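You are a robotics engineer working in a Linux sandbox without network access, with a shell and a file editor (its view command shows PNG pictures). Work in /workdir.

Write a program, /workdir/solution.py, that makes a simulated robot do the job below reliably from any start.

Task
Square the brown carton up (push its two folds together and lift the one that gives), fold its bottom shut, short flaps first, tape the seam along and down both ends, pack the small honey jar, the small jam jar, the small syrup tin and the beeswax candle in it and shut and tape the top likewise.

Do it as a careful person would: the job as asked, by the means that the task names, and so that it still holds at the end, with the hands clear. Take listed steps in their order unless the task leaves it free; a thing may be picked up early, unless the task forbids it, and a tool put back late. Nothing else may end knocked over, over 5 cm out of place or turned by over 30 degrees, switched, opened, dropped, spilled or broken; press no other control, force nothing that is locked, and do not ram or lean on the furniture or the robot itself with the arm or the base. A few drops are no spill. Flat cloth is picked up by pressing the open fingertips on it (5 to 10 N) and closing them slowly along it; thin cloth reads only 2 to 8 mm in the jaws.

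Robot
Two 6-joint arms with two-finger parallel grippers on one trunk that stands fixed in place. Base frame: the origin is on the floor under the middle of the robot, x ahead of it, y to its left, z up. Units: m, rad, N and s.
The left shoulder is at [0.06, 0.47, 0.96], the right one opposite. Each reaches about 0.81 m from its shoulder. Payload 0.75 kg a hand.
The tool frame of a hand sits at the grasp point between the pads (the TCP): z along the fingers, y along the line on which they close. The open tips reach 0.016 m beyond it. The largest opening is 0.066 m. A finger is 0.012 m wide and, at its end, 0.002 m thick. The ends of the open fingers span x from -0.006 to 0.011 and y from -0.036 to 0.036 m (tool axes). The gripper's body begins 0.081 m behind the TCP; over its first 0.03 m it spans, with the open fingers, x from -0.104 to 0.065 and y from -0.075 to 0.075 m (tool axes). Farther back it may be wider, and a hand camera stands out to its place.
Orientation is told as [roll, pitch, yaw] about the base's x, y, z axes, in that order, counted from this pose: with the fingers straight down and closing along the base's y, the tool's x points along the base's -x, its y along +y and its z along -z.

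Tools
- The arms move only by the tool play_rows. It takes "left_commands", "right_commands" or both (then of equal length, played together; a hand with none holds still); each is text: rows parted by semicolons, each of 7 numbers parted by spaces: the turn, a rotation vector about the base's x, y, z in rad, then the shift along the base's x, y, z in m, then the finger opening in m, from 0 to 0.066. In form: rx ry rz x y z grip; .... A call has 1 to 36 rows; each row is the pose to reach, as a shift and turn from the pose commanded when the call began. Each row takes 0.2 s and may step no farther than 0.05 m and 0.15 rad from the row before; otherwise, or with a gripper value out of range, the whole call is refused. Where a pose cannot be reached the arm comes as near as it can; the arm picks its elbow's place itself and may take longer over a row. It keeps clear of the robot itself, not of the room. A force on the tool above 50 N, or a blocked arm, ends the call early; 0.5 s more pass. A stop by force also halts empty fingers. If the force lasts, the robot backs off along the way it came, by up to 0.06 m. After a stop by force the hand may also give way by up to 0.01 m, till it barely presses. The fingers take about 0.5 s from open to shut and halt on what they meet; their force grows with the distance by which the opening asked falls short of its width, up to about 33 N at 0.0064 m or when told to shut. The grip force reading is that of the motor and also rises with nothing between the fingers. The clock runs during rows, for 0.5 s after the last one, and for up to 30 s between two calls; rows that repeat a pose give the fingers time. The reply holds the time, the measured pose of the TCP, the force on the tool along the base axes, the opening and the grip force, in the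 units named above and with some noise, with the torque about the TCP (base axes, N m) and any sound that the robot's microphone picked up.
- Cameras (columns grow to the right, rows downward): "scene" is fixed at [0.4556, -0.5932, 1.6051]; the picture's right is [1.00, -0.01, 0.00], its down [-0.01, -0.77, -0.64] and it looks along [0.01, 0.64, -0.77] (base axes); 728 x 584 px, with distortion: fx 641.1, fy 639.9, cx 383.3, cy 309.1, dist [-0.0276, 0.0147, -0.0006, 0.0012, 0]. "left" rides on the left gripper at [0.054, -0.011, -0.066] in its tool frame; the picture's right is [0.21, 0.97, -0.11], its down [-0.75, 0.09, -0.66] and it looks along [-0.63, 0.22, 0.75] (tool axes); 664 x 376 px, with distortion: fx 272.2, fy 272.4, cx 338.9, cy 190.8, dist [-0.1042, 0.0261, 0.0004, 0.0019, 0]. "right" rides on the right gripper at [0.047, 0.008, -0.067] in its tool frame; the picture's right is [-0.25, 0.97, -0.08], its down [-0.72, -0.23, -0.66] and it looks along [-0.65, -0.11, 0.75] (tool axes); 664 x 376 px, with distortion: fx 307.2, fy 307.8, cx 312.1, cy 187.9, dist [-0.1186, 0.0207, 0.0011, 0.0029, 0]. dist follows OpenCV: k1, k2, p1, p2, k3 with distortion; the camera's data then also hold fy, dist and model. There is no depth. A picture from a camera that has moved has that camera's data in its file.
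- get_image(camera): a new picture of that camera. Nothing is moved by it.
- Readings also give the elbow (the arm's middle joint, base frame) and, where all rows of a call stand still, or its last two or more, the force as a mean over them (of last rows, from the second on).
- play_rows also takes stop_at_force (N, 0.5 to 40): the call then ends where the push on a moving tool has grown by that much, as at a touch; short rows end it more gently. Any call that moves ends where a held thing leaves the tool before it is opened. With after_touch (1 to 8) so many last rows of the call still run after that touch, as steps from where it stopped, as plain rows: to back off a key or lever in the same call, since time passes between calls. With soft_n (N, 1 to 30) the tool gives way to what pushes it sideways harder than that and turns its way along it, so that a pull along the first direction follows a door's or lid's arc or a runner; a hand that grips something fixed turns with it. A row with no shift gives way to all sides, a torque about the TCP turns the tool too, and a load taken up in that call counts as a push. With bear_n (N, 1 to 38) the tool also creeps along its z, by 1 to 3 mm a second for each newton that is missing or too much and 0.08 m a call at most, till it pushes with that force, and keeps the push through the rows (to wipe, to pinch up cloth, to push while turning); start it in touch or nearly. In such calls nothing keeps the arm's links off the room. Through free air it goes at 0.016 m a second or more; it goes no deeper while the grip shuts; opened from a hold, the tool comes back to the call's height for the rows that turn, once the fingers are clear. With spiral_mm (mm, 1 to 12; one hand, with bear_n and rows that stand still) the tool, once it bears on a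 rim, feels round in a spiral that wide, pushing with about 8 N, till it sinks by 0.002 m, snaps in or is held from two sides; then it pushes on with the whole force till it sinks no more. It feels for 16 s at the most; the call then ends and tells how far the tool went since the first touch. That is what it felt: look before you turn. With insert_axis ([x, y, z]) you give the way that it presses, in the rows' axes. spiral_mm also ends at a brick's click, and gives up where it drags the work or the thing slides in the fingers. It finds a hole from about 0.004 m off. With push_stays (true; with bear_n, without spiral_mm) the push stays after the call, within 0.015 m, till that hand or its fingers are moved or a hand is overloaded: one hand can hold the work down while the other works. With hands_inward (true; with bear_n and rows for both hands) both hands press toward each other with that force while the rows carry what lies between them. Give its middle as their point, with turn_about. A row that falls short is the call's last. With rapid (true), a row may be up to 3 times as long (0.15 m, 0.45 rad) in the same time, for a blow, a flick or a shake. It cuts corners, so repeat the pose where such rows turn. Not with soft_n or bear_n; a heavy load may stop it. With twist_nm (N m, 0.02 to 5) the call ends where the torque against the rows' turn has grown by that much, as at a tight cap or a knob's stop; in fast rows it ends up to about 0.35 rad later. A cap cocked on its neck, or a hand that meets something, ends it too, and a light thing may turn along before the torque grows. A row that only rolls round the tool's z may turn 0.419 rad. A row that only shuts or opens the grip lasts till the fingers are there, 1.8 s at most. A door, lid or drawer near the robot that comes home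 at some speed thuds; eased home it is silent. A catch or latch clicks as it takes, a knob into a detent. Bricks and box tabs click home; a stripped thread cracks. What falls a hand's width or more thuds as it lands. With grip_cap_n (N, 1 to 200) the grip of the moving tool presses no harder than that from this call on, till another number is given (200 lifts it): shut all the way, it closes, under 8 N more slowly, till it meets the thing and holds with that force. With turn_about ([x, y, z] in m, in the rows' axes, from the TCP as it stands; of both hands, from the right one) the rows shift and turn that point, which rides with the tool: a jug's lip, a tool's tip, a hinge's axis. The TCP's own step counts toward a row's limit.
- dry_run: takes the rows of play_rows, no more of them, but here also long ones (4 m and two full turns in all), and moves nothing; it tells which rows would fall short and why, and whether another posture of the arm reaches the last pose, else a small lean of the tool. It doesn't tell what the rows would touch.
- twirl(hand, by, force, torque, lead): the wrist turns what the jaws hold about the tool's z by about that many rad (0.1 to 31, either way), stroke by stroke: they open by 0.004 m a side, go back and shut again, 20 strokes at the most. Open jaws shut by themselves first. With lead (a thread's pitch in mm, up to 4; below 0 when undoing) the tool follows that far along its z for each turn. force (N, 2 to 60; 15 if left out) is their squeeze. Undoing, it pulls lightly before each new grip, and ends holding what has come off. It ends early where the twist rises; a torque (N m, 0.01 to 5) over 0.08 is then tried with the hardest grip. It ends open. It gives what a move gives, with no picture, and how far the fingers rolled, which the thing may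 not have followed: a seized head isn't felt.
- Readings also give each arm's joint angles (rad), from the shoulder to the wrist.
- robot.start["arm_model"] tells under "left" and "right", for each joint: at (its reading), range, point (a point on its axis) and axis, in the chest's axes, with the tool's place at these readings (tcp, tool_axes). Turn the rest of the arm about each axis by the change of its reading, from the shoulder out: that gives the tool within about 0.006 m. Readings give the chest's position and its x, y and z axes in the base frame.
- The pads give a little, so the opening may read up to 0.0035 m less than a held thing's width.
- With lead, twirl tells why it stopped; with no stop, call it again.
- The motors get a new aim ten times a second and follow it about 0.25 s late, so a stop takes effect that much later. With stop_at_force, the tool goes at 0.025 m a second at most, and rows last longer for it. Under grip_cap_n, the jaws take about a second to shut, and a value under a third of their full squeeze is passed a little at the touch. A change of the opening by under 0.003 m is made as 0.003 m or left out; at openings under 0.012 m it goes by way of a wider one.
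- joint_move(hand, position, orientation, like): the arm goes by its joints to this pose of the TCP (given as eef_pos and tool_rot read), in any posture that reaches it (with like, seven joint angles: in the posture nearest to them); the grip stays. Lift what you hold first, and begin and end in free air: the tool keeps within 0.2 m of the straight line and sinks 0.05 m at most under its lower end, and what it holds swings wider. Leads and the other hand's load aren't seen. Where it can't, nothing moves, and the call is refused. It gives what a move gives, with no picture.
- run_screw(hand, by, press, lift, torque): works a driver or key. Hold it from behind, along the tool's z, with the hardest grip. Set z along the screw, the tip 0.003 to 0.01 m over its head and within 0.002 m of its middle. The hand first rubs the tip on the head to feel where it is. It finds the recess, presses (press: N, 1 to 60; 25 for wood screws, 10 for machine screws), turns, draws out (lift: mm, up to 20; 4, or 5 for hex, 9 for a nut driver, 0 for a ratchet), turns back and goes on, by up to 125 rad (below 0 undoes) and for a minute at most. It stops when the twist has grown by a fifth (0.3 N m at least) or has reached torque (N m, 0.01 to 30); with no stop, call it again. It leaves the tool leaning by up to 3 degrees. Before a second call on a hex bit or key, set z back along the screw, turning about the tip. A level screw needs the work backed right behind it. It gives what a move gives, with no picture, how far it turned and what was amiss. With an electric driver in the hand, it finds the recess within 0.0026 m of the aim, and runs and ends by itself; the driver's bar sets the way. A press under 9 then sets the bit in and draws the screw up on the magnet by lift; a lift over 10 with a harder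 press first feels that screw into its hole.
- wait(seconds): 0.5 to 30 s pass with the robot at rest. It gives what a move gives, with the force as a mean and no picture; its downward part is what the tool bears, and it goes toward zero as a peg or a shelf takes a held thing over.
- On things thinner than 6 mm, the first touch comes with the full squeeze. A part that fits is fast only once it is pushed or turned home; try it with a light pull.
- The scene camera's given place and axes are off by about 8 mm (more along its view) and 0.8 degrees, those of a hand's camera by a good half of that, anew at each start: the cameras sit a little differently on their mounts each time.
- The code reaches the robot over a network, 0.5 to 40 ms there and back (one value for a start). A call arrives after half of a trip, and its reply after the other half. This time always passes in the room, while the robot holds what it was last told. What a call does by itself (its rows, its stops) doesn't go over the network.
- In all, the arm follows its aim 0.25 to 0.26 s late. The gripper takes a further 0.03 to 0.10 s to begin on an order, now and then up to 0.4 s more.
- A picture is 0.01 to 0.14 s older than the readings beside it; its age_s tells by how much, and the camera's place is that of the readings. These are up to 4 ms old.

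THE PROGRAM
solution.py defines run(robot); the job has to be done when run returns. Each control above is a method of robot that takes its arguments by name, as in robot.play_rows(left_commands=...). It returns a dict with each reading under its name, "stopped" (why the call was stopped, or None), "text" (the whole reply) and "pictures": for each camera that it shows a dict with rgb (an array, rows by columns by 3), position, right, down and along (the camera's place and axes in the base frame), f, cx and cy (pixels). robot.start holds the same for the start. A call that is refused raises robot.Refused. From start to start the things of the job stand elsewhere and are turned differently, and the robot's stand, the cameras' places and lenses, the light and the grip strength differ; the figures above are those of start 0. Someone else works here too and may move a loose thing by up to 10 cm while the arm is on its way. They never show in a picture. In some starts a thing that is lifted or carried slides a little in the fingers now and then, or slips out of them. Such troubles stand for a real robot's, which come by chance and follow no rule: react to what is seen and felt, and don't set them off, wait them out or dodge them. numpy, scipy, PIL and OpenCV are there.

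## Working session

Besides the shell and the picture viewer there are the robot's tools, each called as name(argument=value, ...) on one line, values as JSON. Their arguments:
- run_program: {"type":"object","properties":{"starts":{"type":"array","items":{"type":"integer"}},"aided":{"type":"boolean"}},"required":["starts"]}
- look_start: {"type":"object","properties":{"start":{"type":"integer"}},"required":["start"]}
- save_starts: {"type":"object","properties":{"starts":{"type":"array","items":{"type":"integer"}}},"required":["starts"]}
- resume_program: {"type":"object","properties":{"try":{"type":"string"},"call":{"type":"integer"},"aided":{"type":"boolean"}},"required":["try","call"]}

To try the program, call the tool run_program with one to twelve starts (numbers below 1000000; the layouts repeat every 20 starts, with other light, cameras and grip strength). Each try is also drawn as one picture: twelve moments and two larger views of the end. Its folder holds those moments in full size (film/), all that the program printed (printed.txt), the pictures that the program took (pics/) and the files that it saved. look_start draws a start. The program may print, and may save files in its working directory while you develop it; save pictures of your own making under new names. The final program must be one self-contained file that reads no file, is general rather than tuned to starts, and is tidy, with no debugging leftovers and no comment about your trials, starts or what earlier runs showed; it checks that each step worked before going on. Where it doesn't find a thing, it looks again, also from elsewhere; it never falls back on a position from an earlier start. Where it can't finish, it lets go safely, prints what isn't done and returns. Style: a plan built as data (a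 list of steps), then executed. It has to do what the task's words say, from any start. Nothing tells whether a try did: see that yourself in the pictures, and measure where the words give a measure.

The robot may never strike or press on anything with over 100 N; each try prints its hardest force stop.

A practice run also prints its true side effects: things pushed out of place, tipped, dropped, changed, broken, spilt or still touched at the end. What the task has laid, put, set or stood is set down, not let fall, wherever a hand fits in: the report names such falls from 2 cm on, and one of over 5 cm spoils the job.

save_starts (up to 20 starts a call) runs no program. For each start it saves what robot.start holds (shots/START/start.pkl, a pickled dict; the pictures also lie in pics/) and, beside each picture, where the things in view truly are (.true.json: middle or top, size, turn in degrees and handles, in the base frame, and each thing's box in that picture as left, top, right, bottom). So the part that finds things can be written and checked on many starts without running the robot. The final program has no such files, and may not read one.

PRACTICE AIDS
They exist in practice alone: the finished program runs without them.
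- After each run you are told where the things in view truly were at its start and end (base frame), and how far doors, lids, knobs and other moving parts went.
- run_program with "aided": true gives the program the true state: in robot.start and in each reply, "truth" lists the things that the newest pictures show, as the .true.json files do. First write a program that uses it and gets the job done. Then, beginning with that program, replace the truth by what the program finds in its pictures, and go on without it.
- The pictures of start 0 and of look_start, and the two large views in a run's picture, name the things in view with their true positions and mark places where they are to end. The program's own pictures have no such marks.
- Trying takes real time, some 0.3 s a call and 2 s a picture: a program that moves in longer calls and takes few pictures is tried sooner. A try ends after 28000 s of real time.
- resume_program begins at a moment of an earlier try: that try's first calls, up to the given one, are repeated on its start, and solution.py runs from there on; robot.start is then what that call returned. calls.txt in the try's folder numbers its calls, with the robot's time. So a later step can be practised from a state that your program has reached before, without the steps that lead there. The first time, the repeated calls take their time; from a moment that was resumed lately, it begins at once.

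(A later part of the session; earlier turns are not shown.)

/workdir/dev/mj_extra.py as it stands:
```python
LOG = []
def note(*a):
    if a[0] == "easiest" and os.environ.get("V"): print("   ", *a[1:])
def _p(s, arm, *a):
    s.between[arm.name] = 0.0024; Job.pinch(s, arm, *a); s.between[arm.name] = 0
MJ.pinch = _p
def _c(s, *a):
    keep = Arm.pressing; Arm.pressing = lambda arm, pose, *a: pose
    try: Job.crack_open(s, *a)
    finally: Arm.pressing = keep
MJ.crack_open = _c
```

```bash
cd /workdir/dev; cat p5_robot.py p6_work.py
```

```text
# ---------------------------------------------------------------- keeping clear

FINGER_BALLS = vec((0, 0, -0.005, 0.005), (0, 0.003, -0.025, 0.011), (0, 0.006, -0.05, 0.016), (0, 0.008, -0.075, 0.022))
HAND_BALLS = vec((0, -0.058, -0.103, 0.018), (0, -0.025, -0.103, 0.022), (0, 0.025, -0.103, 0.022), (0, 0.058, -0.103, 0.018),
                 (-0.088, 0, -0.131, 0.03), (-0.05, 0, -0.145, 0.022), (0.048, 0, -0.085, 0.018),
                 (0, 0, -0.135, 0.036), (0, 0, -0.18, 0.036), (0, 0, -0.216, 0.036))
STAND = Solid(Pose((0, 0, 0.4)), (0.18, 0.62, 0.435))


def carried(balls, pose):
    return np.column_stack([pose @ balls[:, :3], balls[:, 3]])


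def hand_balls(pose, opening):
    """The hand as rows of (x, y, z, radius)."""
    finger = FINGER_BALLS + (0, opening / 2, 0, 0)
    return carried(np.vstack([finger, finger * (1, -1, 1, 1), HAND_BALLS]), pose)


def arm_balls(arm, q, opening):
    """The hand, what it holds, and the links."""
    pose = arm.place(q)
    wrist = pose @ vec(0, 0, -0.216)
    elbow = arm.shoulder + rotv(Z * q[0]) @ vec(math.sin(q[1] + CRANK), 0, math.cos(q[1] + CRANK)) * UPPER_ARM
    links = np.column_stack([stroke(wrist, elbow, 7)[1:], np.full(6, 0.034)])
    return np.vstack([hand_balls(pose, opening), carried(arm.bulk, pose), links])


def gaps(balls, solids):
    """How near the balls come to each solid."""
    return np.array([np.min(solid.distance(balls[:, :3]) - balls[:, 3]) for solid in solids])


def gap(balls, solids):
    return gaps(balls, solids).min(initial=1.0)


class Balls:
    """Balls as an obstacle."""

    def __init__(self, balls):
        self.balls = balls

    def distance(self, points):
        return np.min(np.linalg.norm(points[:, None] - self.balls[:, :3], axis=-1) - self.balls[:, 3], axis=1)


def ease(arm, pose, near=RELAXED):
    """How far the joints stay from their ends, and the wrist from straight, at this pose; below 0 it is out of reach."""
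    q = arm.joints(pose, near)
    return min(np.min(q - JOINT_LOW), np.min(JOINT_HIGH - q), q[4] * np.sign(near[4]) - LEAST_BEND - 0.04)


def route(arm, end, opening, solids, margin=0.02):
    """Postures that lead the arm from its aim to the end posture by straight ways of the joints, clear of the solids."""
    start = arm.q_sent
    needed = np.minimum.reduce([gaps(arm_balls(arm, q, opening), solids) - 0.004 for q in (start, end)] + [np.full(len(solids), margin)])
    stops = []
    for q in (start, end):
        pose = arm.place(q)
        inward = unit((arm.shoulder - pose.p) * (1, 1, 0))
        for shift in (pose.R[:, 2] * -0.05, Z * 0.04, Z * 0.1 + inward * 0.02, Z * 0.18 + inward * 0.06, Z * 0.1 + inward * 0.12,
                      Z * 0.26 + inward * 0.12):
            stops.append(arm.joints(pose + shift, q))
        stops += [np.r_[q[0], lift, elbow, q[3:]] for lift, elbow in ((-0.6, 2.1), (-0.4, 1.6), (-0.9, 2.0))]
    nodes = [start, end] + [q for q in stops if np.all((q > JOINT_LOW) & (q < JOINT_HIGH)) and q[4] * np.sign(start[4]) > 0.2]

    def is_clear(a, b):
        between = np.linspace(a, b, 3 + int(np.sum(np.abs(b - a) * JOINT_SWEEP) / 0.02))
        return np.all(gaps(np.vstack([arm_balls(arm, q, opening) for q in between]), solids) >= needed)

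    def length(i, j):
        return norm((nodes[i] - nodes[j]) * JOINT_SWEEP) + 0.02

    queue, reached = [(0.0, 0.0, [0])], set()
    while queue:
        _, so_far, path = heapq.heappop(queue)
        if path[-1] in reached or (len(path) > 1 and not is_clear(nodes[path[-2]], nodes[path[-1]])):
            continue
        if path[-1] == 1:
            return [nodes[i] for i in path[1:]]
        reached.add(path[-1])
        for i in set(range(len(nodes))) - reached:
            heapq.heappush(queue, (so_far + length(path[-1], i) + length(i, 1), so_far + length(path[-1], i), path + [i]))
    return None


# ---------------------------------------------------------------- the worker

# Places from which the left hand looks (x, y, z, azimuth, tilt, roll); the right hand's are their mirror images.
HIGH_LOOKS = ((0.26, 0.33, 1.03, 0, 0, 0), (0.40, 0.30, 1.03, 0, 0, 0), (0.53, 0.32, 1.04, 0, 5, 0), (0.54, 0.50, 1.04, 0, 10, 0),
              (0.42, 0.56, 1.03, 0, 0, 0), (0.30, 0.44, 1.03, 20, 10, 0), (0.25, 0.57, 1.05, 20, 0, 0))
LOW_LOOKS = ((0.27, 0.07, 0.95, 10, 45, 135), (0.40, 0.18, 0.94, -50, 30, 90), (0.53, 0.15, 0.94, -90, 30, 90),
             (0.47, 0.19, 0.93, -130, 60, -90), (0.33, 0.17, 0.93, -90, 60, -90), (0.41, 0.07, 0.93, -90, 45, -135),
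             (0.39, -0.02, 0.94, -30, 15, -90))
REST = (0.28, 0.44, 1.03, 0, 0, 0)


def mirrored(arm, x, y, z, azimuth, tilt, roll):
    return Pose((x, y * arm.side, z), aim(azimuth * arm.side, tilt, roll * arm.side))


def backed(pose, distance):
    return pose + pose.R[:, 2] * -distance


def variants(*options):
    """All combinations of the options, those that stray least from each one's first value coming first."""
    picks = sorted(itertools.product(*(range(len(values)) for values in options)), key=norm)
    return [tuple(values[i] for values, i in zip(options, pick)) for pick in picks]


def opening_for(width):
    return min(width + 0.022, OPEN)


class Worker(Body):
    """The robot together with what it knows of the table."""

    def __init__(self, robot):
        super().__init__(robot)
        self.cameras = {arm: Camera(arm.name, arm) for arm in self.arms}
        self.cameras["scene"] = Camera("scene")
        self.items, self.gun, self.leaflet = make_things()
        self.flat = Thing("flat carton", [], [Part((0.274, 0.41), 0, 0.013, 0, -0.085)])
        self.carton = None
        self.table = Solid(Pose((0.6, 0, TABLE_GUESS - 0.4)), (0.4, 0.8, 0.4))
        self.level, self.spots = TABLE_GUESS, None
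        self.held = {}

    def other(self, arm):
        return self.right if arm is self.left else self.left

    def look(self, *eyes):
        cameras = [self.cameras[eye] for eye in eyes if eye in self.cameras]
        return [View(camera, self.robot.get_image(camera=camera.name)["pictures"][camera.name]) for camera in cameras]

    def obstacles(self, *but):
        things = (*self.items, self.gun, self.leaflet, self.flat, self.carton)
        return ([STAND] + [self.table] * (self.table not in but)
                + [solid for thing in things if thing and thing.place is not None and thing not in but for solid in thing.solids()])

    def go(self, paths, **options):
        """Moves along paths that nothing should stop."""
        if not self.move(paths, **options):
            raise Trouble(f"the move was stopped ({self.reply['stopped']})")

    def travel(self, arm, pose, opening=None):
        """Brings one hand to the pose through free air."""
        opening = arm.grip if opening is None else opening
        other = self.other(arm)
        solids = self.obstacles() + [Balls(arm_balls(other, other.q, other.width))]
        way = route(arm, arm.joints(pose, arm.q_sent), max(opening, arm.width), solids)
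        if way is None:
            raise Trouble(f"the {arm.name} hand finds no free way")
        path = [(arm.place(q), opening) for q in way]
        pace = 0.55 if arm in self.held else 1
        self.go({arm: path + path[-1:]}, by_joints=True, step=0.045 * pace, turn=0.14 * pace)
        if arm.adrift:
            self.swing(arm, pose, arm.q_sent)

    def look_at(self, arm, target, distance, pitch=40, turn=0):
        """Brings the hand's camera to see the target between the open fingertips, and takes a picture."""
        solids = self.obstacles()
        for steeper, more in itertools.product((0, 10, 20, 30), (0, 15, -15, 30, -30)):
            turned = aim(heading(target - arm.shoulder) + (turn + more) * arm.side, 62 - pitch - steeper)
            pose = Pose(target, turned) @ Pose(vec(0.47, 0, -0.88) * (distance - 0.095))
            if ease(arm, pose) > 0.05 and gap(arm_balls(arm, arm.joints(pose), OPEN), solids) > 0.02:
                self.travel(arm, pose, OPEN)
                break
        return self.look(arm)

    def survey(self):
        """Looks the table over, calibrates arms and cameras on the flat carton and finds everything."""
        for arm in self.arms:
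            self.swing(arm, mirrored(arm, *HIGH_LOOKS[0]))
        views = []
        for number, place in enumerate(HIGH_LOOKS):
            self.go({arm: [(mirrored(arm, *place), OPEN)] * 2 for arm in self.arms}, by_joints=True, step=0.045, turn=0.14)
            views += self.look(*self.arms, *["scene"] * (number % 3 == 0))
        votes = Votes(views, self.level)
        locate(self.leaflet, votes, votes.grid[..., 0] > 0.5)
        for arm in self.arms:
            for place in (*LOW_LOOKS, REST):
                pose = mirrored(arm, *place)
                if gap(hand_balls(pose, OPEN), self.obstacles()) > 0.04:
                    self.travel(arm, pose)
                    views += self.look(arm)
        for camera in self.cameras.values():
            learn_cast(camera, [view for view in views if view.camera is camera])
        score, place = rough_flat(views)
        if score < 0.15:
            raise Trouble("the flat carton is not to be seen")
        edges, misses = calibrate(views, place)
        if len(misses) < 600 or np.median(np.abs(misses)) > 0.4:
            raise Trouble("the pictures disagree about the flat carton")
        if max(len(points) for view, (points, _, _) in zip(views, edges) if not view.camera.arm) < 55:
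            del self.cameras["scene"]
            views = [view for view in views if view.camera.arm]
        self.flat.place, self.level = place, place[2]
        votes = Votes(views, self.level)
        self.table, self.spots = find_table(votes, self.flat.frame)
        self.leaflet.place = None
        self.find([self.leaflet], votes)
        self.find([self.gun], votes)
        self.find(self.items, votes)
        self.views = views

    def find(self, things, votes):
        """Places the things so that together they fit the pictures best; tells whether all are to be seen."""
        free = (votes.clear_of(self.obstacles(self.table, self.flat, *things), 0.015)
                & (self.table.distance(votes.grid - Z * 0.1) < 0))

        def share_out(order):
            allowed, total, shares = free, 0, {}
            for thing in order:
                shares[thing] = allowed
                score, place = votes.search(thing, allowed)
                allowed = allowed & (np.linalg.norm(votes.grid - place[:3], axis=-1) > 0.038)
                total += score
            return total, shares

        _, shares = max(map(share_out, itertools.permutations(things)), key=lambda result: result[0])
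        return all([locate(thing, votes, allowed) for thing, allowed in shares.items()])

    def find_again(self, thing, views, radius):
        """Looks for the thing round where it was last known."""
        return self.find([thing], Votes(views, self.level, thing.place[:2] - radius, thing.place[:2] + radius))

    # ------------------------------------------------------------ planning moves

    def sweep(self, arm, path, near=RELAXED):
        """How much slack the joints keep along the path, and the balls that the arm sweeps."""
        pose, opening, slack, balls = None, arm.grip, 1.0, []
        for point in path:
            end, opening = point if isinstance(point, tuple) else (point, opening) if isinstance(point, Pose) else (pose, point)
            count = 1 + int(pose is not None and max(norm(end.p - pose.p) / 0.025, norm(logr(end.R @ pose.R.T)) / 0.2))
            for share in np.arange(1, count + 1) / count:
                between = pose.blend(end, share) if pose else end
                slack = min(slack, ease(arm, between, near))
                balls.append(arm_balls(arm, arm.joints(between, near), opening))
            if slack < 0:
                break
            pose = end
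        return slack, np.vstack(balls)

    def easiest(self, arm, make, choices, solids=(), near=RELAXED):
        """Of the choices, the one for which the arm follows make(*choice) best; of equally good ones, the first."""
        def cost(choice):
            slack, balls = self.sweep(arm, make(*choice), near)
            nearest = gap(balls[balls[:, 3] > 0.017], solids)
            if slack < 0.02 or nearest < -0.004:
                return math.inf
            return self.toll(balls) + 8 * max(0, 0.2 - slack) + 100 * max(0, 0.01 - nearest)

        total, choice = min((cost(choice) + number / len(choices) / 2, choice) for number, choice in enumerate(choices))
        if total == math.inf:
            raise Trouble(f"the {arm.name} hand finds no way to do it")
        note("easiest", make.__name__, choice, "%.1f" % total)
        return choice

    def in_the_way(self, balls, margin=0.008):
        return [thing for thing in (*self.loose, self.gun) if thing.place is not None and gap(balls, thing.solids()) < margin]

    @property
    def loose(self):
        return self.items

    def toll(self, balls):
        """What it costs to have these balls swept: things to move first, and nearness to what stays."""
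        nearest = gap(balls, [STAND] + self.leaflet.solids())
        if nearest < 0.003:
            return math.inf
        return max(0, 0.02 - nearest) * 100 + sum(3 if thing is self.gun else 0.1 for thing in self.in_the_way(balls))

    # ------------------------------------------------------------ picking and placing

    def stance_cost(self, arm, pose, opening, solids):
        """How awkward it is to bring the hand to this pose along its fingers."""
        slack = min(ease(arm, pose), ease(arm, backed(pose, 0.08)))
        if slack < 0.05:
            return math.inf
        balls = np.vstack([arm_balls(arm, arm.joints(backed(pose, back)), opening) for back in (0, 0.02, 0.05)])
        nearest = gap(balls, solids)
        return math.inf if nearest < -0.002 else max(0, 0.012 - nearest) * 80 + max(0, 0.4 - slack)

    def grasps(self, thing):
        """The ways to take the thing where it stands, the best first: (cost, arm, grip, width)."""
        solids = self.obstacles(thing, self.table)
        ways = [(cost + self.stance_cost(arm, thing.frame @ grip, opening_for(width), solids), arm, grip, width)
                for arm in self.arms for grip, width, cost in thing.grips()]
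        return sorted((way for way in ways if way[0] < math.inf), key=lambda way: way[0])

    def pick(self, thing, choose):
        """Takes the thing in the way that choose() gives as (arm, grip, width, ...), having looked at it once more."""
        for _ in range(6):
            choice = choose()
            arm, grip, width = choice[:3]
            opening, expected = opening_for(width), thing.frame @ grip
            self.travel(arm, backed(expected, 0.08), opening)
            if not self.find_again(thing, self.look(arm, "scene"), 0.03):
                self.seek(thing, arm)
                continue
            grip = min((grip for grip, _, _ in thing.grips()), key=lambda grip: norm((thing.frame @ grip).R - expected.R))
            pose = thing.frame @ grip
            if self.stance_cost(arm, pose, opening, self.obstacles(thing, self.table)) == math.inf:
                continue
            self.go({arm: [backed(pose, 0.05)] * 2})
            self.settle({arm: backed(pose, 0.05)}, 0.003, 1)
            self.go({arm: [backed(arm.goal, -0.05)] * 2 + [0.0] * 4}, step=0.015)
            if abs(arm.width - width + 0.001) < 0.007:
                break
            self.go({arm: [opening] * 3 + [backed(pose, 0.08)]}, step=0.015)
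        else:
            raise Trouble(f"the fingers do not get hold of the {thing.name}")
        hand = thing.frame.inv() @ arm.pose
        askew = 0 if thing.is_round else (heading(hand.R[:, 1]) + 45) % 90 - 45
        closing = hand.R[:, 1]
        held = Pose(hand.p + closing * (closing @ (grip.p - hand.p)), spin(Z, -askew) @ hand.R).inv()
        self.held[arm], thing.place = (thing, held, width), None
        arm.bulk, arm.load = carried(thing.balls, held), (thing.weight, TIP @ held @ thing.balls[:, :3].mean(axis=0))
        self.go({arm: [arm.goal + Z * 0.02]}, step=0.01)
        return choice

    def put(self, arm, frame):
        """Lowers the held thing from above the frame till it stands, and lets go of it."""
        thing, held, width = self.held[arm]
        above = frame @ held.inv() + Z * 0.018
        self.go({arm: [above] * 2}, step=0.012)
        self.settle({arm: above}, 0.003, 1)
        if not self.feel(arm, -Z, 0.04):
            raise Trouble(f"the {thing.name} finds nothing to stand on")
        standing = arm.pose @ held; note("put", thing.name, ints((standing.p - frame.p) * 1000))
        thing.place = np.r_[standing.p[:2], frame.p[2], rad(heading(standing.R[:, 0]))]
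        self.empty(arm)
        self.go({arm: [(arm.pose, min(width + 0.014, OPEN))] * 3 + [arm.pose + Z * 0.05]}, step=0.012)

    def empty(self, arm):
        del self.held[arm]
        arm.bulk, arm.load = arm.bulk[:0], (0.0, np.zeros(3))

    def seek(self, thing, arm):
        """Looks for a thing that has left its place, from more and more places."""
        views = self.look("scene")
        for count, place in enumerate(sorted(HIGH_LOOKS, key=lambda place: norm(mirrored(arm, *place).p - thing.place[:3]))):
            self.travel(arm, mirrored(arm, *place), OPEN)
            views += self.look(arm)
            if count and self.find_again(thing, views, 0.1 + 0.04 * count):
                return
        raise Trouble(f"the {thing.name} is not to be seen")

    def parking(self, thing, wanted):
        """A grasp, and a frame on the table that leaves the wanted balls free."""
        solids = self.obstacles(thing, self.table)
        grasps = self.grasps(thing)[:8]
        turns = (0, 15, -15, 30, -30, 45, -45) if thing is self.gun else (0, 30, -30, 60, -60, 90, -90)
        options = []
        for turn in turns:
            R = spin(Z, turn) @ thing.frame.R
            points = self.spots[:, None] + thing.balls[:, :3] @ R.T
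            room, spare = (np.min([solid.distance(points.reshape(-1, 3)).reshape(points.shape[:2]) - thing.balls[:, 3] for solid in group], axis=(0, 2))
                           for group in (solids, [Balls(wanted[wanted[:, 2] - wanted[:, 3] < self.level + 0.1])]))
            way = np.linalg.norm(self.spots - thing.place[:3], axis=1)
            costs = way + abs(turn) / 1000 + 5 * (0.04 - room).clip(0) + 3 * (0.04 - spare).clip(0)
            options += [(costs[i], Pose(self.spots[i], R)) for i in np.flatnonzero((room > 0.015) & (spare > 0.022))]
        for _, frame in sorted(options, key=lambda option: option[0]):
            for _, arm, grip, width in grasps:
                pose = frame @ grip
                if norm((pose.p - arm.shoulder)[:2]) < 0.62 and self.stance_cost(arm, pose, opening_for(width), solids) < 0.3:
                    return arm, grip, width, frame
        raise Trouble(f"there is no room to set the {thing.name} aside")

    def make_room(self, balls, later=None):
        """Sets aside what stands in the way of the balls, to where it leaves the later ones free as well."""
        wanted = balls if later is None else np.vstack([balls, later])
        for thing in self.in_the_way(balls):
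            arm, _, _, frame = self.pick(thing, lambda: self.parking(thing, wanted))
            self.travel(arm, frame @ self.held[arm][1].inv() + Z * 0.025)
            self.put(arm, frame)
```

```bash
cd /workdir/dev; cat dj.py mj.py m2 mkd nt all.sh; grep -n "ASLANT" old/p7_planT.py
```

```text
# ======== dev harness
import pickle, io, glob, os, time, traceback
np.set_printoptions(suppress=True, linewidth=200, precision=3)
def tdict(r): return {t["name"].replace("brown carton ", ""): t for t in (r.get("truth") or [])}
def flat_frame(T):
    a = np.array(T["back wall"]["pivot"]); b = np.array(T["left wall"]["centre"])
    ey = unit((b - a) * [1, 1, 0]); ex = np.cross(ey, Z); o = a + ey * 0.29; o[2] = a[2] - 0.0095
    return Pose(o, np.column_stack([ex, ey, Z]))
def ints(v): return "(" + ",".join("%d" % round(x) for x in v) + ")"
class Pk(pickle.Pickler):
    def persistent_id(s, o):
        if isinstance(o, type) and globals().get(o.__name__) is o and o.__module__ == Pose.__module__: return o.__name__
        if isinstance(o, Spy): return "robot"
class Unpk(pickle.Unpickler):
    def persistent_load(s, n): return None if n == "robot" else globals()[n]
def dumps(o):
    f = io.BytesIO(); Pk(f).dump(o); return f.getvalue()
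def loads(b): return Unpk(io.BytesIO(b)).load()
def records(path):
    with open(path, "rb") as f:
        while True:
            try: yield pickle.load(f)
            except EOFError: return
class Spy:
    """wraps the robot: keeps the truth, logs the pictures"""
    def __init__(s, robot): s.r = robot; s.start = robot.start; s.Refused = robot.Refused; s.T = tdict(robot.start); s.first = dict(s.T); s.n = 0; s.fresh = {}
    def __getattr__(s, name):
        def call(**k):
            r = getattr(s.r, name)(**k); s.n += 1; s.fresh = tdict(r); s.T.update(s.fresh); s.first = {**s.T, **s.first}; s.last = r
            if name != "get_image":
                odd = [l for l in r["text"].split("\n") if not l.startswith(("clock", "left_", "right_", "chest", "left joints", "right joints", "stops so"))]
                if odd: note("TEXT", s.n, " | ".join(odd)[:200])
            return r
        return call
def note(*a):
    with open("notes.txt", "a") as f: print(*a, file=f)
def true_carton(T, M, like):
    """carton model from the truth, with the conventions of the model like"""
    k = {n: M @ np.array(T[n + " wall"]["centre"]) for n in ("left", "right", "back")}; c = (k["left"] + k["right"]) / 2; F = like.frame
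    ey = unit(k["left"] - k["right"]); sy = np.sign(ey @ F.R[:, 1]); u = unit(k["back"] - c); su = np.sign(u @ F.R[:, 0])
    C = Carton(np.r_[c[:2], like.place[2], rad(heading(ey * sy) - 90)]); C.on_flaps, C.lying = like.on_flaps, like.lying; C.shear[0] = math.asin(u @ ey * su * sy)
    end = "bottom" if like.on_flaps else "top"; names = [("back", "front")[int(su < 0)], ("left", "right")[int(sy < 0)], ("back", "front")[int(su > 0)], ("left", "right")[int(sy > 0)]]
    C.flaps = np.radians([T.get(f"{n} {end} flap", dict(now=0))["now"] for n in names]); C.dz = c[2] - C.frame.p[2]
    return C
def cdiff(C, D): return "%s yaw%.0f sh%.0f/%.0f fl%s/%s" % (ints((C.place - D.place)[:3] @ table_frame(D.place).R * 1000), deg(wrap(C.place[3] - D.place[3])), deg(C.shear[0]), deg(D.shear[0]), ints(np.degrees(C.flaps)), ints(np.degrees(D.flaps)))
def harness(Base):
    class DevJob(Base):
        def __init__(s, robot):
            super().__init__(Spy(robot)); s.M = Pose(); s.tag = "start"; s.done = []
            if robot.start["clock"] > 0.5:
                key = np.r_[robot.start["left_eef_pos"], robot.start["right_eef_pos"]]; best = (9, None)
                for f in sorted(glob.glob("/workdir/runs/*/marks.pkl"))[::-1][:80]:
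                    for st in records(f):
                        d = norm(st["key"] - key) + 0.00002 * abs(st["clock"] - robot.start["clock"])
                        if d < best[0]: best = (d, st, f)
                spy = s.robot; s.__dict__.update(loads(best[1]["state"])); s.robot = spy; spy.T = {**best[1]["T"], **spy.T}; s.take(dict(robot.start, stopped=None))
                print("resumed", best[2].split("/")[-2], best[1]["tag"], "%.4f" % best[0])
        def state(s): return dumps({k: v for k, v in s.__dict__.items() if k not in ("robot", "reply", "views")})
        def mark(s, tag):
            note("MARK", tag, "call", s.robot.n, "t=%.1f" % s.reply["clock"]); s.tag = tag
            pickle.dump(dict(tag=tag, n=s.robot.n, clock=s.reply["clock"], key=np.r_[s.reply["left_eef_pos"], s.reply["right_eef_pos"]], state=s.state(), T=s.robot.T, reply={k: v for k, v in s.reply.items() if k != "pictures"}), open("marks.pkl", "ab"))
        def look(s, *eyes):
            views = []
            for eye in eyes:
                for v in super().look(eye):
                    views.append(v); p = s.robot.last["pictures"][v.camera.name]
                    pickle.dump(dict(n=s.robot.n, tag=s.tag, cam=v.camera.name, pic={k: x for k, x in p.items() if k != "rgb"}, T=dict(s.robot.T), fresh=list(s.robot.fresh), state=s.state()), open("looks.pkl", "ab"))
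            return views
        def true(s, name): return next((t for k, t in s.robot.T.items() if name in k), None)
        def err(s, th):
            t = s.true(th.name)
            if th.place is None: return th.name[:2] + " MISS%.2f" % getattr(th, "score", 0)
            if not t: return th.name[:2] + "?"
            e = th.frame.inv() @ (s.M @ np.array(t["centre"])) * 1000; e[2] = (deg(th.place[3]) - t["yaw"] + 90) % 180 - 90
            return "%s%.2f/%d%s" % (th.name[:2], th.score, getattr(th, "support", 0), ints(e if len(th.yaws) > 1 else e[:2]))
        def survey(s):
            super().survey()
            if "back wall" in s.robot.T:
                s.M = s.flat.frame @ flat_frame(s.robot.T).inv(); pickle.dump(s.robot.first, open("truth.pkl", "wb"))
                note(ints((s.M @ s.flat.frame.p - s.flat.frame.p) * 1000), ints(s.table.half[:2] * 200), "scene" in s.cameras, *[s.err(t) for t in (s.gun, *s.items)])
        def track(s, views, **k):
            if not hasattr(Base, "track"): D = true_carton(s.robot.T, s.M, s.carton); note("guess", cdiff(s.carton, D), "dz%.0f" % (D.dz * 1000)); k.get("peek") or s.carton.__dict__.update(D.__dict__); return
            r = super().track(views, **k)
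            if s.robot.T: note("track", cdiff(s.carton, true_carton(s.robot.T, s.M, s.carton)), r)
            return r
        def peek(s, tag):
            s.say(tag, F=s.carton.frame)
            if s.robot.T: note("   ", cdiff(s.carton, true_carton(s.robot.T, s.M, s.carton)).split(" fl")[0])
        def gunsay(s, tag, top):
            R = s.right; held = s.held[R][1]; G = R.pose @ held; g = s.robot.fresh.get("red tape gun"); t = ""
            if g and "handles" in g:
                dc = G.inv() @ (s.M @ np.array(g["centre"])) - Z * 0.029; dh = G.inv() @ (s.M @ np.array(g["handles"][0])) - vec(-.094, -.0168, 0.029); w = np.cross(X, dc - dh) / 0.094
                D = true_carton(s.robot.T, s.M, s.carton).frame @ Pose(Z * (HALF_HEIGHT + CARD / 2))
                t = "true%s slip%s%s carton%s" % (ints(D.inv() @ (G @ Pose(dc + Z * 0.029, rotv(w)) @ (s.gun.roller - Z * 0.029)) * 1000), ints(dc * 1000), ints(np.degrees(w[1:])), ints(top.inv() @ D.p * 1000))
            note(tag, ints(top.inv() @ (G @ s.gun.roller) * 1000), "F" + ints(R.force @ top.R), t)
        def pick(s, th, choose):
            r = super().pick(th, choose); note("picked", th.name, r[0].name, "w%.3f" % r[0].width, "score %.2f" % th.score); return r
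        def find_again(s, th, views, radius):
            ok = super().find_again(th, views, radius); note("again", len(views), ok, s.err(th)); return ok
        def angles(s):
            return " ".join("%s=%.0f" % ("".join(w[0] if w != "back" else "k" for w in n.split()[:2]), t["now"]) for n, t in sorted(s.robot.T.items()) if "now" in t and abs(t["now"]) > 1.6 and n not in ("back wall", "right wall"))
        def say(s, tag="", arms=None, F=Pose()):
            note(tag, *["%s%s e%s F%s" % (a.name[0].upper(), ints(F.inv() @ a.pose.p * 1000), ints((a.pose.p - a.goal.p) @ F.R * 1000), ints(a.force @ F.R)) for a in (s.arms if arms is None else arms)], s.angles())
    return DevJob
def dev_run(robot, *steps):
    j = harness(Job)(robot)
    try:
        for name in steps:
            if name not in j.done: getattr(j, name.split(":")[0])(*name.split(":")[2:]); j.done.append(name); j.mark(name)
    except (Trouble, robot.Refused) as e: print("TROUBLE", name, str(e)[:200], [f.lineno for f in traceback.extract_tb(e.__traceback__)][1:]); note("TROUBLE", e)
    return j
"""ideal mock of the job on true layouts: mj.py 'step step' layouts"""
import warnings; warnings.simplefilter("ignore")
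exec(open("/workdir/dev/lm.py").read())
class Mock:
    class Refused(Exception): pass
    def boot(s): s.now = dict(s.start); s.arms = {h: Arm(h, s.start) for h in HANDS}; s.t = 0
    def play_rows(s, **k):
        for h, a in s.arms.items():
            if h + "_commands" in k:
                rows = k[h + "_commands"].split(";"); real = getattr(s.j, h); q = real.q_sent.copy(); P = real.chain(q); q[[0, 3, 5]] *= -a.side; w = float(rows[-1].split()[6])
                s.now.update({h + "_eef_pos": list(P.p), h + "_tool_rot": list(Rotation.from_matrix(P.R @ DOWN.T).as_euler("xyz")), h + "_joint angles": list(np.insert(q, 2, 0)), h + "_grip_width": max(w, s.j.between.get(h, 0))})
        s.t += 0.5 + 0.2 * len(rows); s.now["clock"] = s.t; s.now["text"] = "heard: rip snap"
        return dict(s.now)
    def joint_move(s, hand, **k): return s.play_rows(**{hand + "_commands": "0 0 0 0 0 0 %f" % s.now[hand + "_grip_width"]})
    def wait(s, seconds): return dict(s.now)
class MJ(Job):
    def look(s, *e): return []
    def find_again(s, *a): return True
    def track(s, *a, **k): return True
    def say(s, *a, **k): pass
    peek = gunsay = say
    def feel(s, arm, way, most): s.move({arm: [arm.goal + way * 0.018]}); return True
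    def mark(s, *a): pass
    def pick(s, th, choose):
        def c():
            r = choose(); s.between[r[0].name] = r[2]; return r
        p = th.place.copy(); r = super().pick(th, c); s.log.append(th.name[:3] + ints(p[:2] * 100)); return r
    def put(s, arm, frame, *a, **k):
        super().put(arm, frame, *a, **k); s.between[arm.name] = 0; s.log[-1] += ints(frame.p[:2] * 100)
if os.path.exists("/workdir/dev/mj_extra.py"): exec(open("/workdir/dev/mj_extra.py").read())
def mock(n, steps):
    r = Mock(); j = layout(n, MJ, r); r.boot(); r.j = j; j.between = {}; j.log = []; t = time.time()
    try:
        for a in j.arms: j.swing(a, mirrored(a, *REST))
        for name in steps: getattr(j, name.split(":")[0])(*name.split(":")[2:])
        print(n, "ok %.0fs/%.0fs" % (r.t, time.time() - t), *j.log, flush=True)
    except Trouble as e: print(n, name, e, ["%s:%d" % (f.name, f.lineno) for f in traceback.extract_tb(e.__traceback__) if "p7" in f.filename or "p6" in f.filename or "p8" in f.filename], *j.log, flush=True)
    return j
if __name__ == "__main__" and len(sys.argv) > 1 and sys.argv[0].endswith("mj.py"):
    for n in map(int, sys.argv[2:] or range(20)): mock(n, sys.argv[1].split())
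#!/bin/bash
# m2 "steps": mock on all layouts with two processes
cd /workdir/dev; python3 mj.py "$1" $(seq 0 9) > /tmp/a.txt 2>&1 & python3 mj.py "$1" $(seq 10 19) > /tmp/b.txt 2>&1; wait; cat /tmp/a.txt /tmp/b.txt | awk '/ ok /{ok=ok" "$1":"$3; next}{print substr($0,1,230)}END{print "ok:",ok}'
#!/bin/bash
# mkd step step ... : dev solution that runs these Job methods
cd /workdir/dev; s=""; for a in "$@"; do s="$s, \"$a\""; done; (cat p[0-9]_*.py dj.py; echo "def run(robot): dev_run(robot$s)") > ../solution.py; python3 -m py_compile ../solution.py; date
#!/bin/bash
# nt RUN FROM [starts]: notes after the mark FROM
r=$(printf %03d $1); f=$2; shift; shift
for d in $(if [ $# -gt 0 ]; then for s in "$@"; do ls -d /workdir/runs/${r}_*t$s; done; else ls -d /workdir/runs/${r}_*; fi); do echo "== $(basename $d)"; if [ "$f" = "-" ]; then cut -c1-170 $d/notes.txt; else sed -n "/MARK $f/,\$p" $d/notes.txt | cut -c1-170; fi; done | grep -v easiest | sed -e ":a;N;\$!ba;s/\n    (/ | (/g"
ALL="square_up stand_up fold_first fold_long tape turn_over pack:a:0 pack:b:1 pack:c:2 pack:d:3 fold_first:top fold_long:top tape:top"
```

```bash
cd /workdir/dev; sed -n '/def bring/,/def fold_first/p' old/p7_planT.py; grep -n "def \|drag" old/p7_planT.py | head -50
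```

```text
5:def path_of(arm, beats):
9:def standing(frame, shear=0.0, on_flaps=True):
17:    def workplace(self, azimuth, y):
25:    def squaring(self, x, stop_turn=0, pry_turn=0, pry_tilt=32):
30:        def stop(y, z):
33:        def pry(y, z, angle=0):
36:        def lift(*stages):
49:    def crack_open(self, beats, force, rises):
66:    def square_up(self):
83:    def working_room(self):
89:    def inspect(self, *arms):
94:    def work(self, arm, path, tag, **options):
98:    def pinch(self, arm, pose, opening, *then):
104:    def let_go(self, arm):
107:    def stand_up(self):
112:        def tipping(tilt, y, azimuth):
125:    def bend(self, arm, side, path, holder=None, extra=0.0):
135:    def fold_first(self):
142:        def push(angle, off=0.003):
157:    def fold_rest(self):
162:        def gripped(frame, angle=0):
165:        def short(turn, tilt, x):
169:        def near(turn, tilt):
172:        def far(turn, tilt):
176:        def seam(height):
183:        self.work(left, [gripped(carton.frame)], "dragged", step=0.01, turn=0.06)
```

```bash
cd /workdir/dev; cat lm.py mj_extra.py; sed -n 1,130p p3_things.py
```

```text
"""offline job on a true layout"""
exec(open("/workdir/dev/w.py").read())
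LAY = pickle.load(open("/workdir/dev/lay.pkl", "rb"))
EDGE = {0: (334, -30, 9), 1: (245, -51, -2), 2: (212, -60, -6), 3: (281, 7, 13), 4: (236, -8, 8), 5: (243, -116, -9), 6: (280, 11, 10), 7: (222, -71, -1), 8: (286, -35, -4), 9: (238, -55, -7), 14: (250, -50, 0), 16: (250, -50, 0)}
def layout(n, cls=None, robot=None):
    r = robot or State(); r.start = pickle.load(open(f"/workdir/shots/{n}/start.pkl", "rb")); j = (cls or Job)(r); T = LAY[n]; F = flat_frame(T); j.level = z = F.p[2]
    j.flat.place = np.r_[F.p, rad(heading(F.R[:, 0]))]
    for th in (*j.items, j.gun):
        t = [t for k, t in T.items() if th.name in k][0]; th.place = np.r_[t["centre"][:2], z, rad(t["yaw"])]
    t = T.get("carton leaflet", dict(centre=[0.84, 0, 0], yaw=-69) if n == 0 else dict(centre=[0.8, 0, 0], yaw=-90)); j.leaflet.place = np.r_[(np.array(t["centre"]) - spin(Z, t["yaw"] + 90) @ X * 0.103)[:2], z, rad(t["yaw"] + 90)]
    if n in EDGE: x, y, a = EDGE[n]; j.table = Solid(Pose((x / 1e3, y / 1e3, z - 0.4), spin(Z, a)) @ Pose(X * 0.35), (0.35, 0.6, 0.4))
    else: j.table = state(list(records(rdir(53, 100 + n) + "/marks.pkl"))[-1]["state"]).table; j.table.pose.p[2] = z - 0.4
    g = lattice(np.arange(0.14, 0.92, 0.015), np.arange(-0.78, 0.78, 0.015), [z]).reshape(-1, 3); j.spots = g[(j.table.distance(g - Z * 0.1) < -0.055)]
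    return j
LOG = []
def note(*a):
    if a[0] == "easiest" and os.environ.get("V"): print("   ", *a[1:])
def _p(s, arm, *a):
    s.between[arm.name] = 0.0024; Job.pinch(s, arm, *a); s.between[arm.name] = 0
MJ.pinch = _p
def _c(s, *a):
    keep = Arm.pressing; Arm.pressing = lambda arm, pose, *a: pose
    try: Job.crack_open(s, *a)
    finally: Arm.pressing = keep
MJ.crack_open = _c


# ---------------------------------------------------------------- loose things

def colour_classes(tones):
    redness, yellowness, light = np.moveaxis(tones, -1, 0)
    return {"red": redness - 0.5 * yellowness > 0.5,
            "yellow": (redness + yellowness + 0.6 * light.clip(0) > 0.95) & (yellowness > redness) & (redness > 0),
            "green": (redness < -0.13) & (yellowness > 0.05),
            "white": greyness(tones) & (light > 0.15)}


def ring(radius, height, x=0.0, y=0.0, count=12):
    angles = np.arange(count) * 2 * np.pi / count
    return np.column_stack([x + radius * np.cos(angles), y + radius * np.sin(angles), np.full(count, height)])


def stroke(start, end, count=8):
    return np.linspace(start, end, count)


class Solid:
    """A box; with a radius, grown by that much round its upright edges."""

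    def __init__(self, pose, half, radius=0.0):
        self.pose, self.half, self.radius = pose, np.array(half, float), radius

    def distance(self, points):
        x, y, z = np.moveaxis(np.abs((points - self.pose.p) @ self.pose.R) - self.half, -1, 0)
        return self.corner(self.corner(x, y) - self.radius, z)

    @staticmethod
    def corner(a, b):
        return np.where((a > 0) & (b > 0), np.hypot(a, b), np.maximum(a, b))


class Part:
    """An upright part of a thing: a box of size (length, width), or a cylinder of size (diameter,)."""

    def __init__(self, size, low, high, x=0.0, y=0.0, shows=True):
        self.size, self.low, self.high, self.middle, self.shows = size, low, high, vec(x, y, 0), shows
        if len(size) == 1:
            self.corners = ring(size[0] * 0.503, 0, x, y, 28)
        else:
            ends = self.middle + vec(*size, 0) / 2 * [(1, 1, 0), (-1, 1, 0), (-1, -1, 0), (1, -1, 0), (1, 1, 0)]
            self.corners = np.vstack([stroke(a, b, round(norm(b - a) / 0.006) + 1)[1:] for a, b in zip(ends, ends[1:])])

    def solid(self, frame):
        pose, height = frame @ Pose(self.middle + Z * (self.low + self.high) / 2), self.high - self.low
        if len(self.size) == 1:
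            return Solid(pose, (0, 0, height / 2), self.size[0] / 2)
        return Solid(pose, vec(*self.size, height) / 2)

    def outline(self, eye):
        """Points on the edges that show from the eye, each with the ways along the edge and out from it."""
        along = np.roll(self.corners, -1, axis=0) - self.corners
        middles = self.corners + along / 2
        along /= np.linalg.norm(along, axis=1, keepdims=True)
        out = np.cross(along, Z)
        facing = np.sum((eye - middles) * out, axis=1) > 0
        rows = [np.hstack([middles + Z * self.high, along, out])[facing | (eye[2] > self.high)],
                np.hstack([middles + Z * self.low, along, out])[facing | (eye[2] < self.low)]]
        for i in np.flatnonzero(facing != np.roll(facing, 1)):
            rows += [np.r_[self.corners[i] + Z * z, Z, out[i]] for z in np.arange(self.low + 0.004, self.high - 0.002, 0.006)]
        return np.vstack(rows)


class Thing:
    """Something that stands on the table. Probes (colour, weight, points) find it; its parts' edges place it exactly."""

    def __init__(self, name, probes, parts=(), yaws=(0,), rim=None):
        self.name, self.probes, self.parts, self.yaws, self.rim = name, probes, parts, yaws, rim
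        self.place = None

    @property
    def frame(self):
        return table_frame(self.place)

    def solids(self):
        return [part.solid(self.frame) for part in self.parts]


class Leaflet(Thing):
    """The leaning board; its place is the middle of its lower edge."""

    def solids(self):
        return [Solid(self.frame @ Pose(R=spin(Y, 36)) @ Pose((0.05, 0, 0.165)), (0.05, 0.22, 0.165))]


class Item(Thing):
    """Something to pack. Its first part is its body; the rim is that of the part which shows most from above."""

    weight = 1.3

    def __init__(self, name, colour, top_weight, parts, yaws=(0,), rim=0):
        probes = [(colour, 0.4, ring(0.018, 0.03)), (colour, top_weight, ring(0.014, 0.062)), (colour, -0.3, ring(0.045, 0.03))]
        super().__init__(name, probes, parts, yaws, parts[rim])
        size, self.height = parts[0].size, parts[-1].high
        self.is_round = len(size) == 1
        self.balls = vec(*((side * (size[0] - size[-1]) * 0.6, 0, z, size[-1] / 2)
                           for side in (-1, 1) for z in (size[-1] / 2, self.height - size[-1] / 2)))

    def grips(self):
        """Ways to hold it: the fingertips' pose in its frame, its width there, and a cost."""
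        turns = range(0, 360, 15 if self.is_round else 90)
        return [(Pose(Z * (self.rim.high - 0.021), aim(turn, tilt, roll)) @ TIP, self.parts[0].size[0 if turn % 180 else -1],
                 abs(tilt - 15) / 100 + roll / 1000 + 0.1 * (turn % 180 and not self.is_round))
                for turn in turns for tilt in (5, 15, 25, 35, 45) for roll in (0, 180)]


class Gun(Thing):
    """The tape gun; x runs from the handle to the nose, z is up as it lies."""

    weight, is_round, roller = 4.4, False, vec(0.1415, -0.0505, 0.029)
    balls = vec(*((x, -0.0168, 0.029, 0.018) for x in np.linspace(-0.14, -0.04, 5)), *np.c_[ring(0.027, 0.029, 0.037, 0.0095, 6), [0.03] * 6],
                (0.105, -0.03, 0.029, 0.029), (0.1415, -0.0505, 0.015, 0.014), (0.1415, -0.0505, 0.042, 0.014))

    def __init__(self):
        super().__init__(
            "tape gun",
            [("red", 0.35, ring(0.026, 0.055, 0.037, 0.0095)), ("yellow", 0.3, ring(0.045, 0.055, 0.037, 0.0095)),
             ("red", 0.35, stroke((-0.145, -0.0168, 0.03), (-0.04, -0.0168, 0.03)))],
            [Part((0.12, 0.022), 0.013, 0.045, -0.0935, -0.0168), Part((0.106,), 0.005, 0.053, 0.037, 0.0095),
             Part((0.073,), 0.053, 0.054, 0.037, 0.0095), Part((0.075, 0.07), 0, 0.056, 0.116, -0.03, shows=False)],
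            range(0, 360, 5))

    def grips(self):
        return [(Pose((-0.05, -0.0168, 0.029), aim(turn, 0, 180)) @ TIP, 0.022, abs(turn) / 20) for turn in (0, 6, -6, 11, -11)]
```

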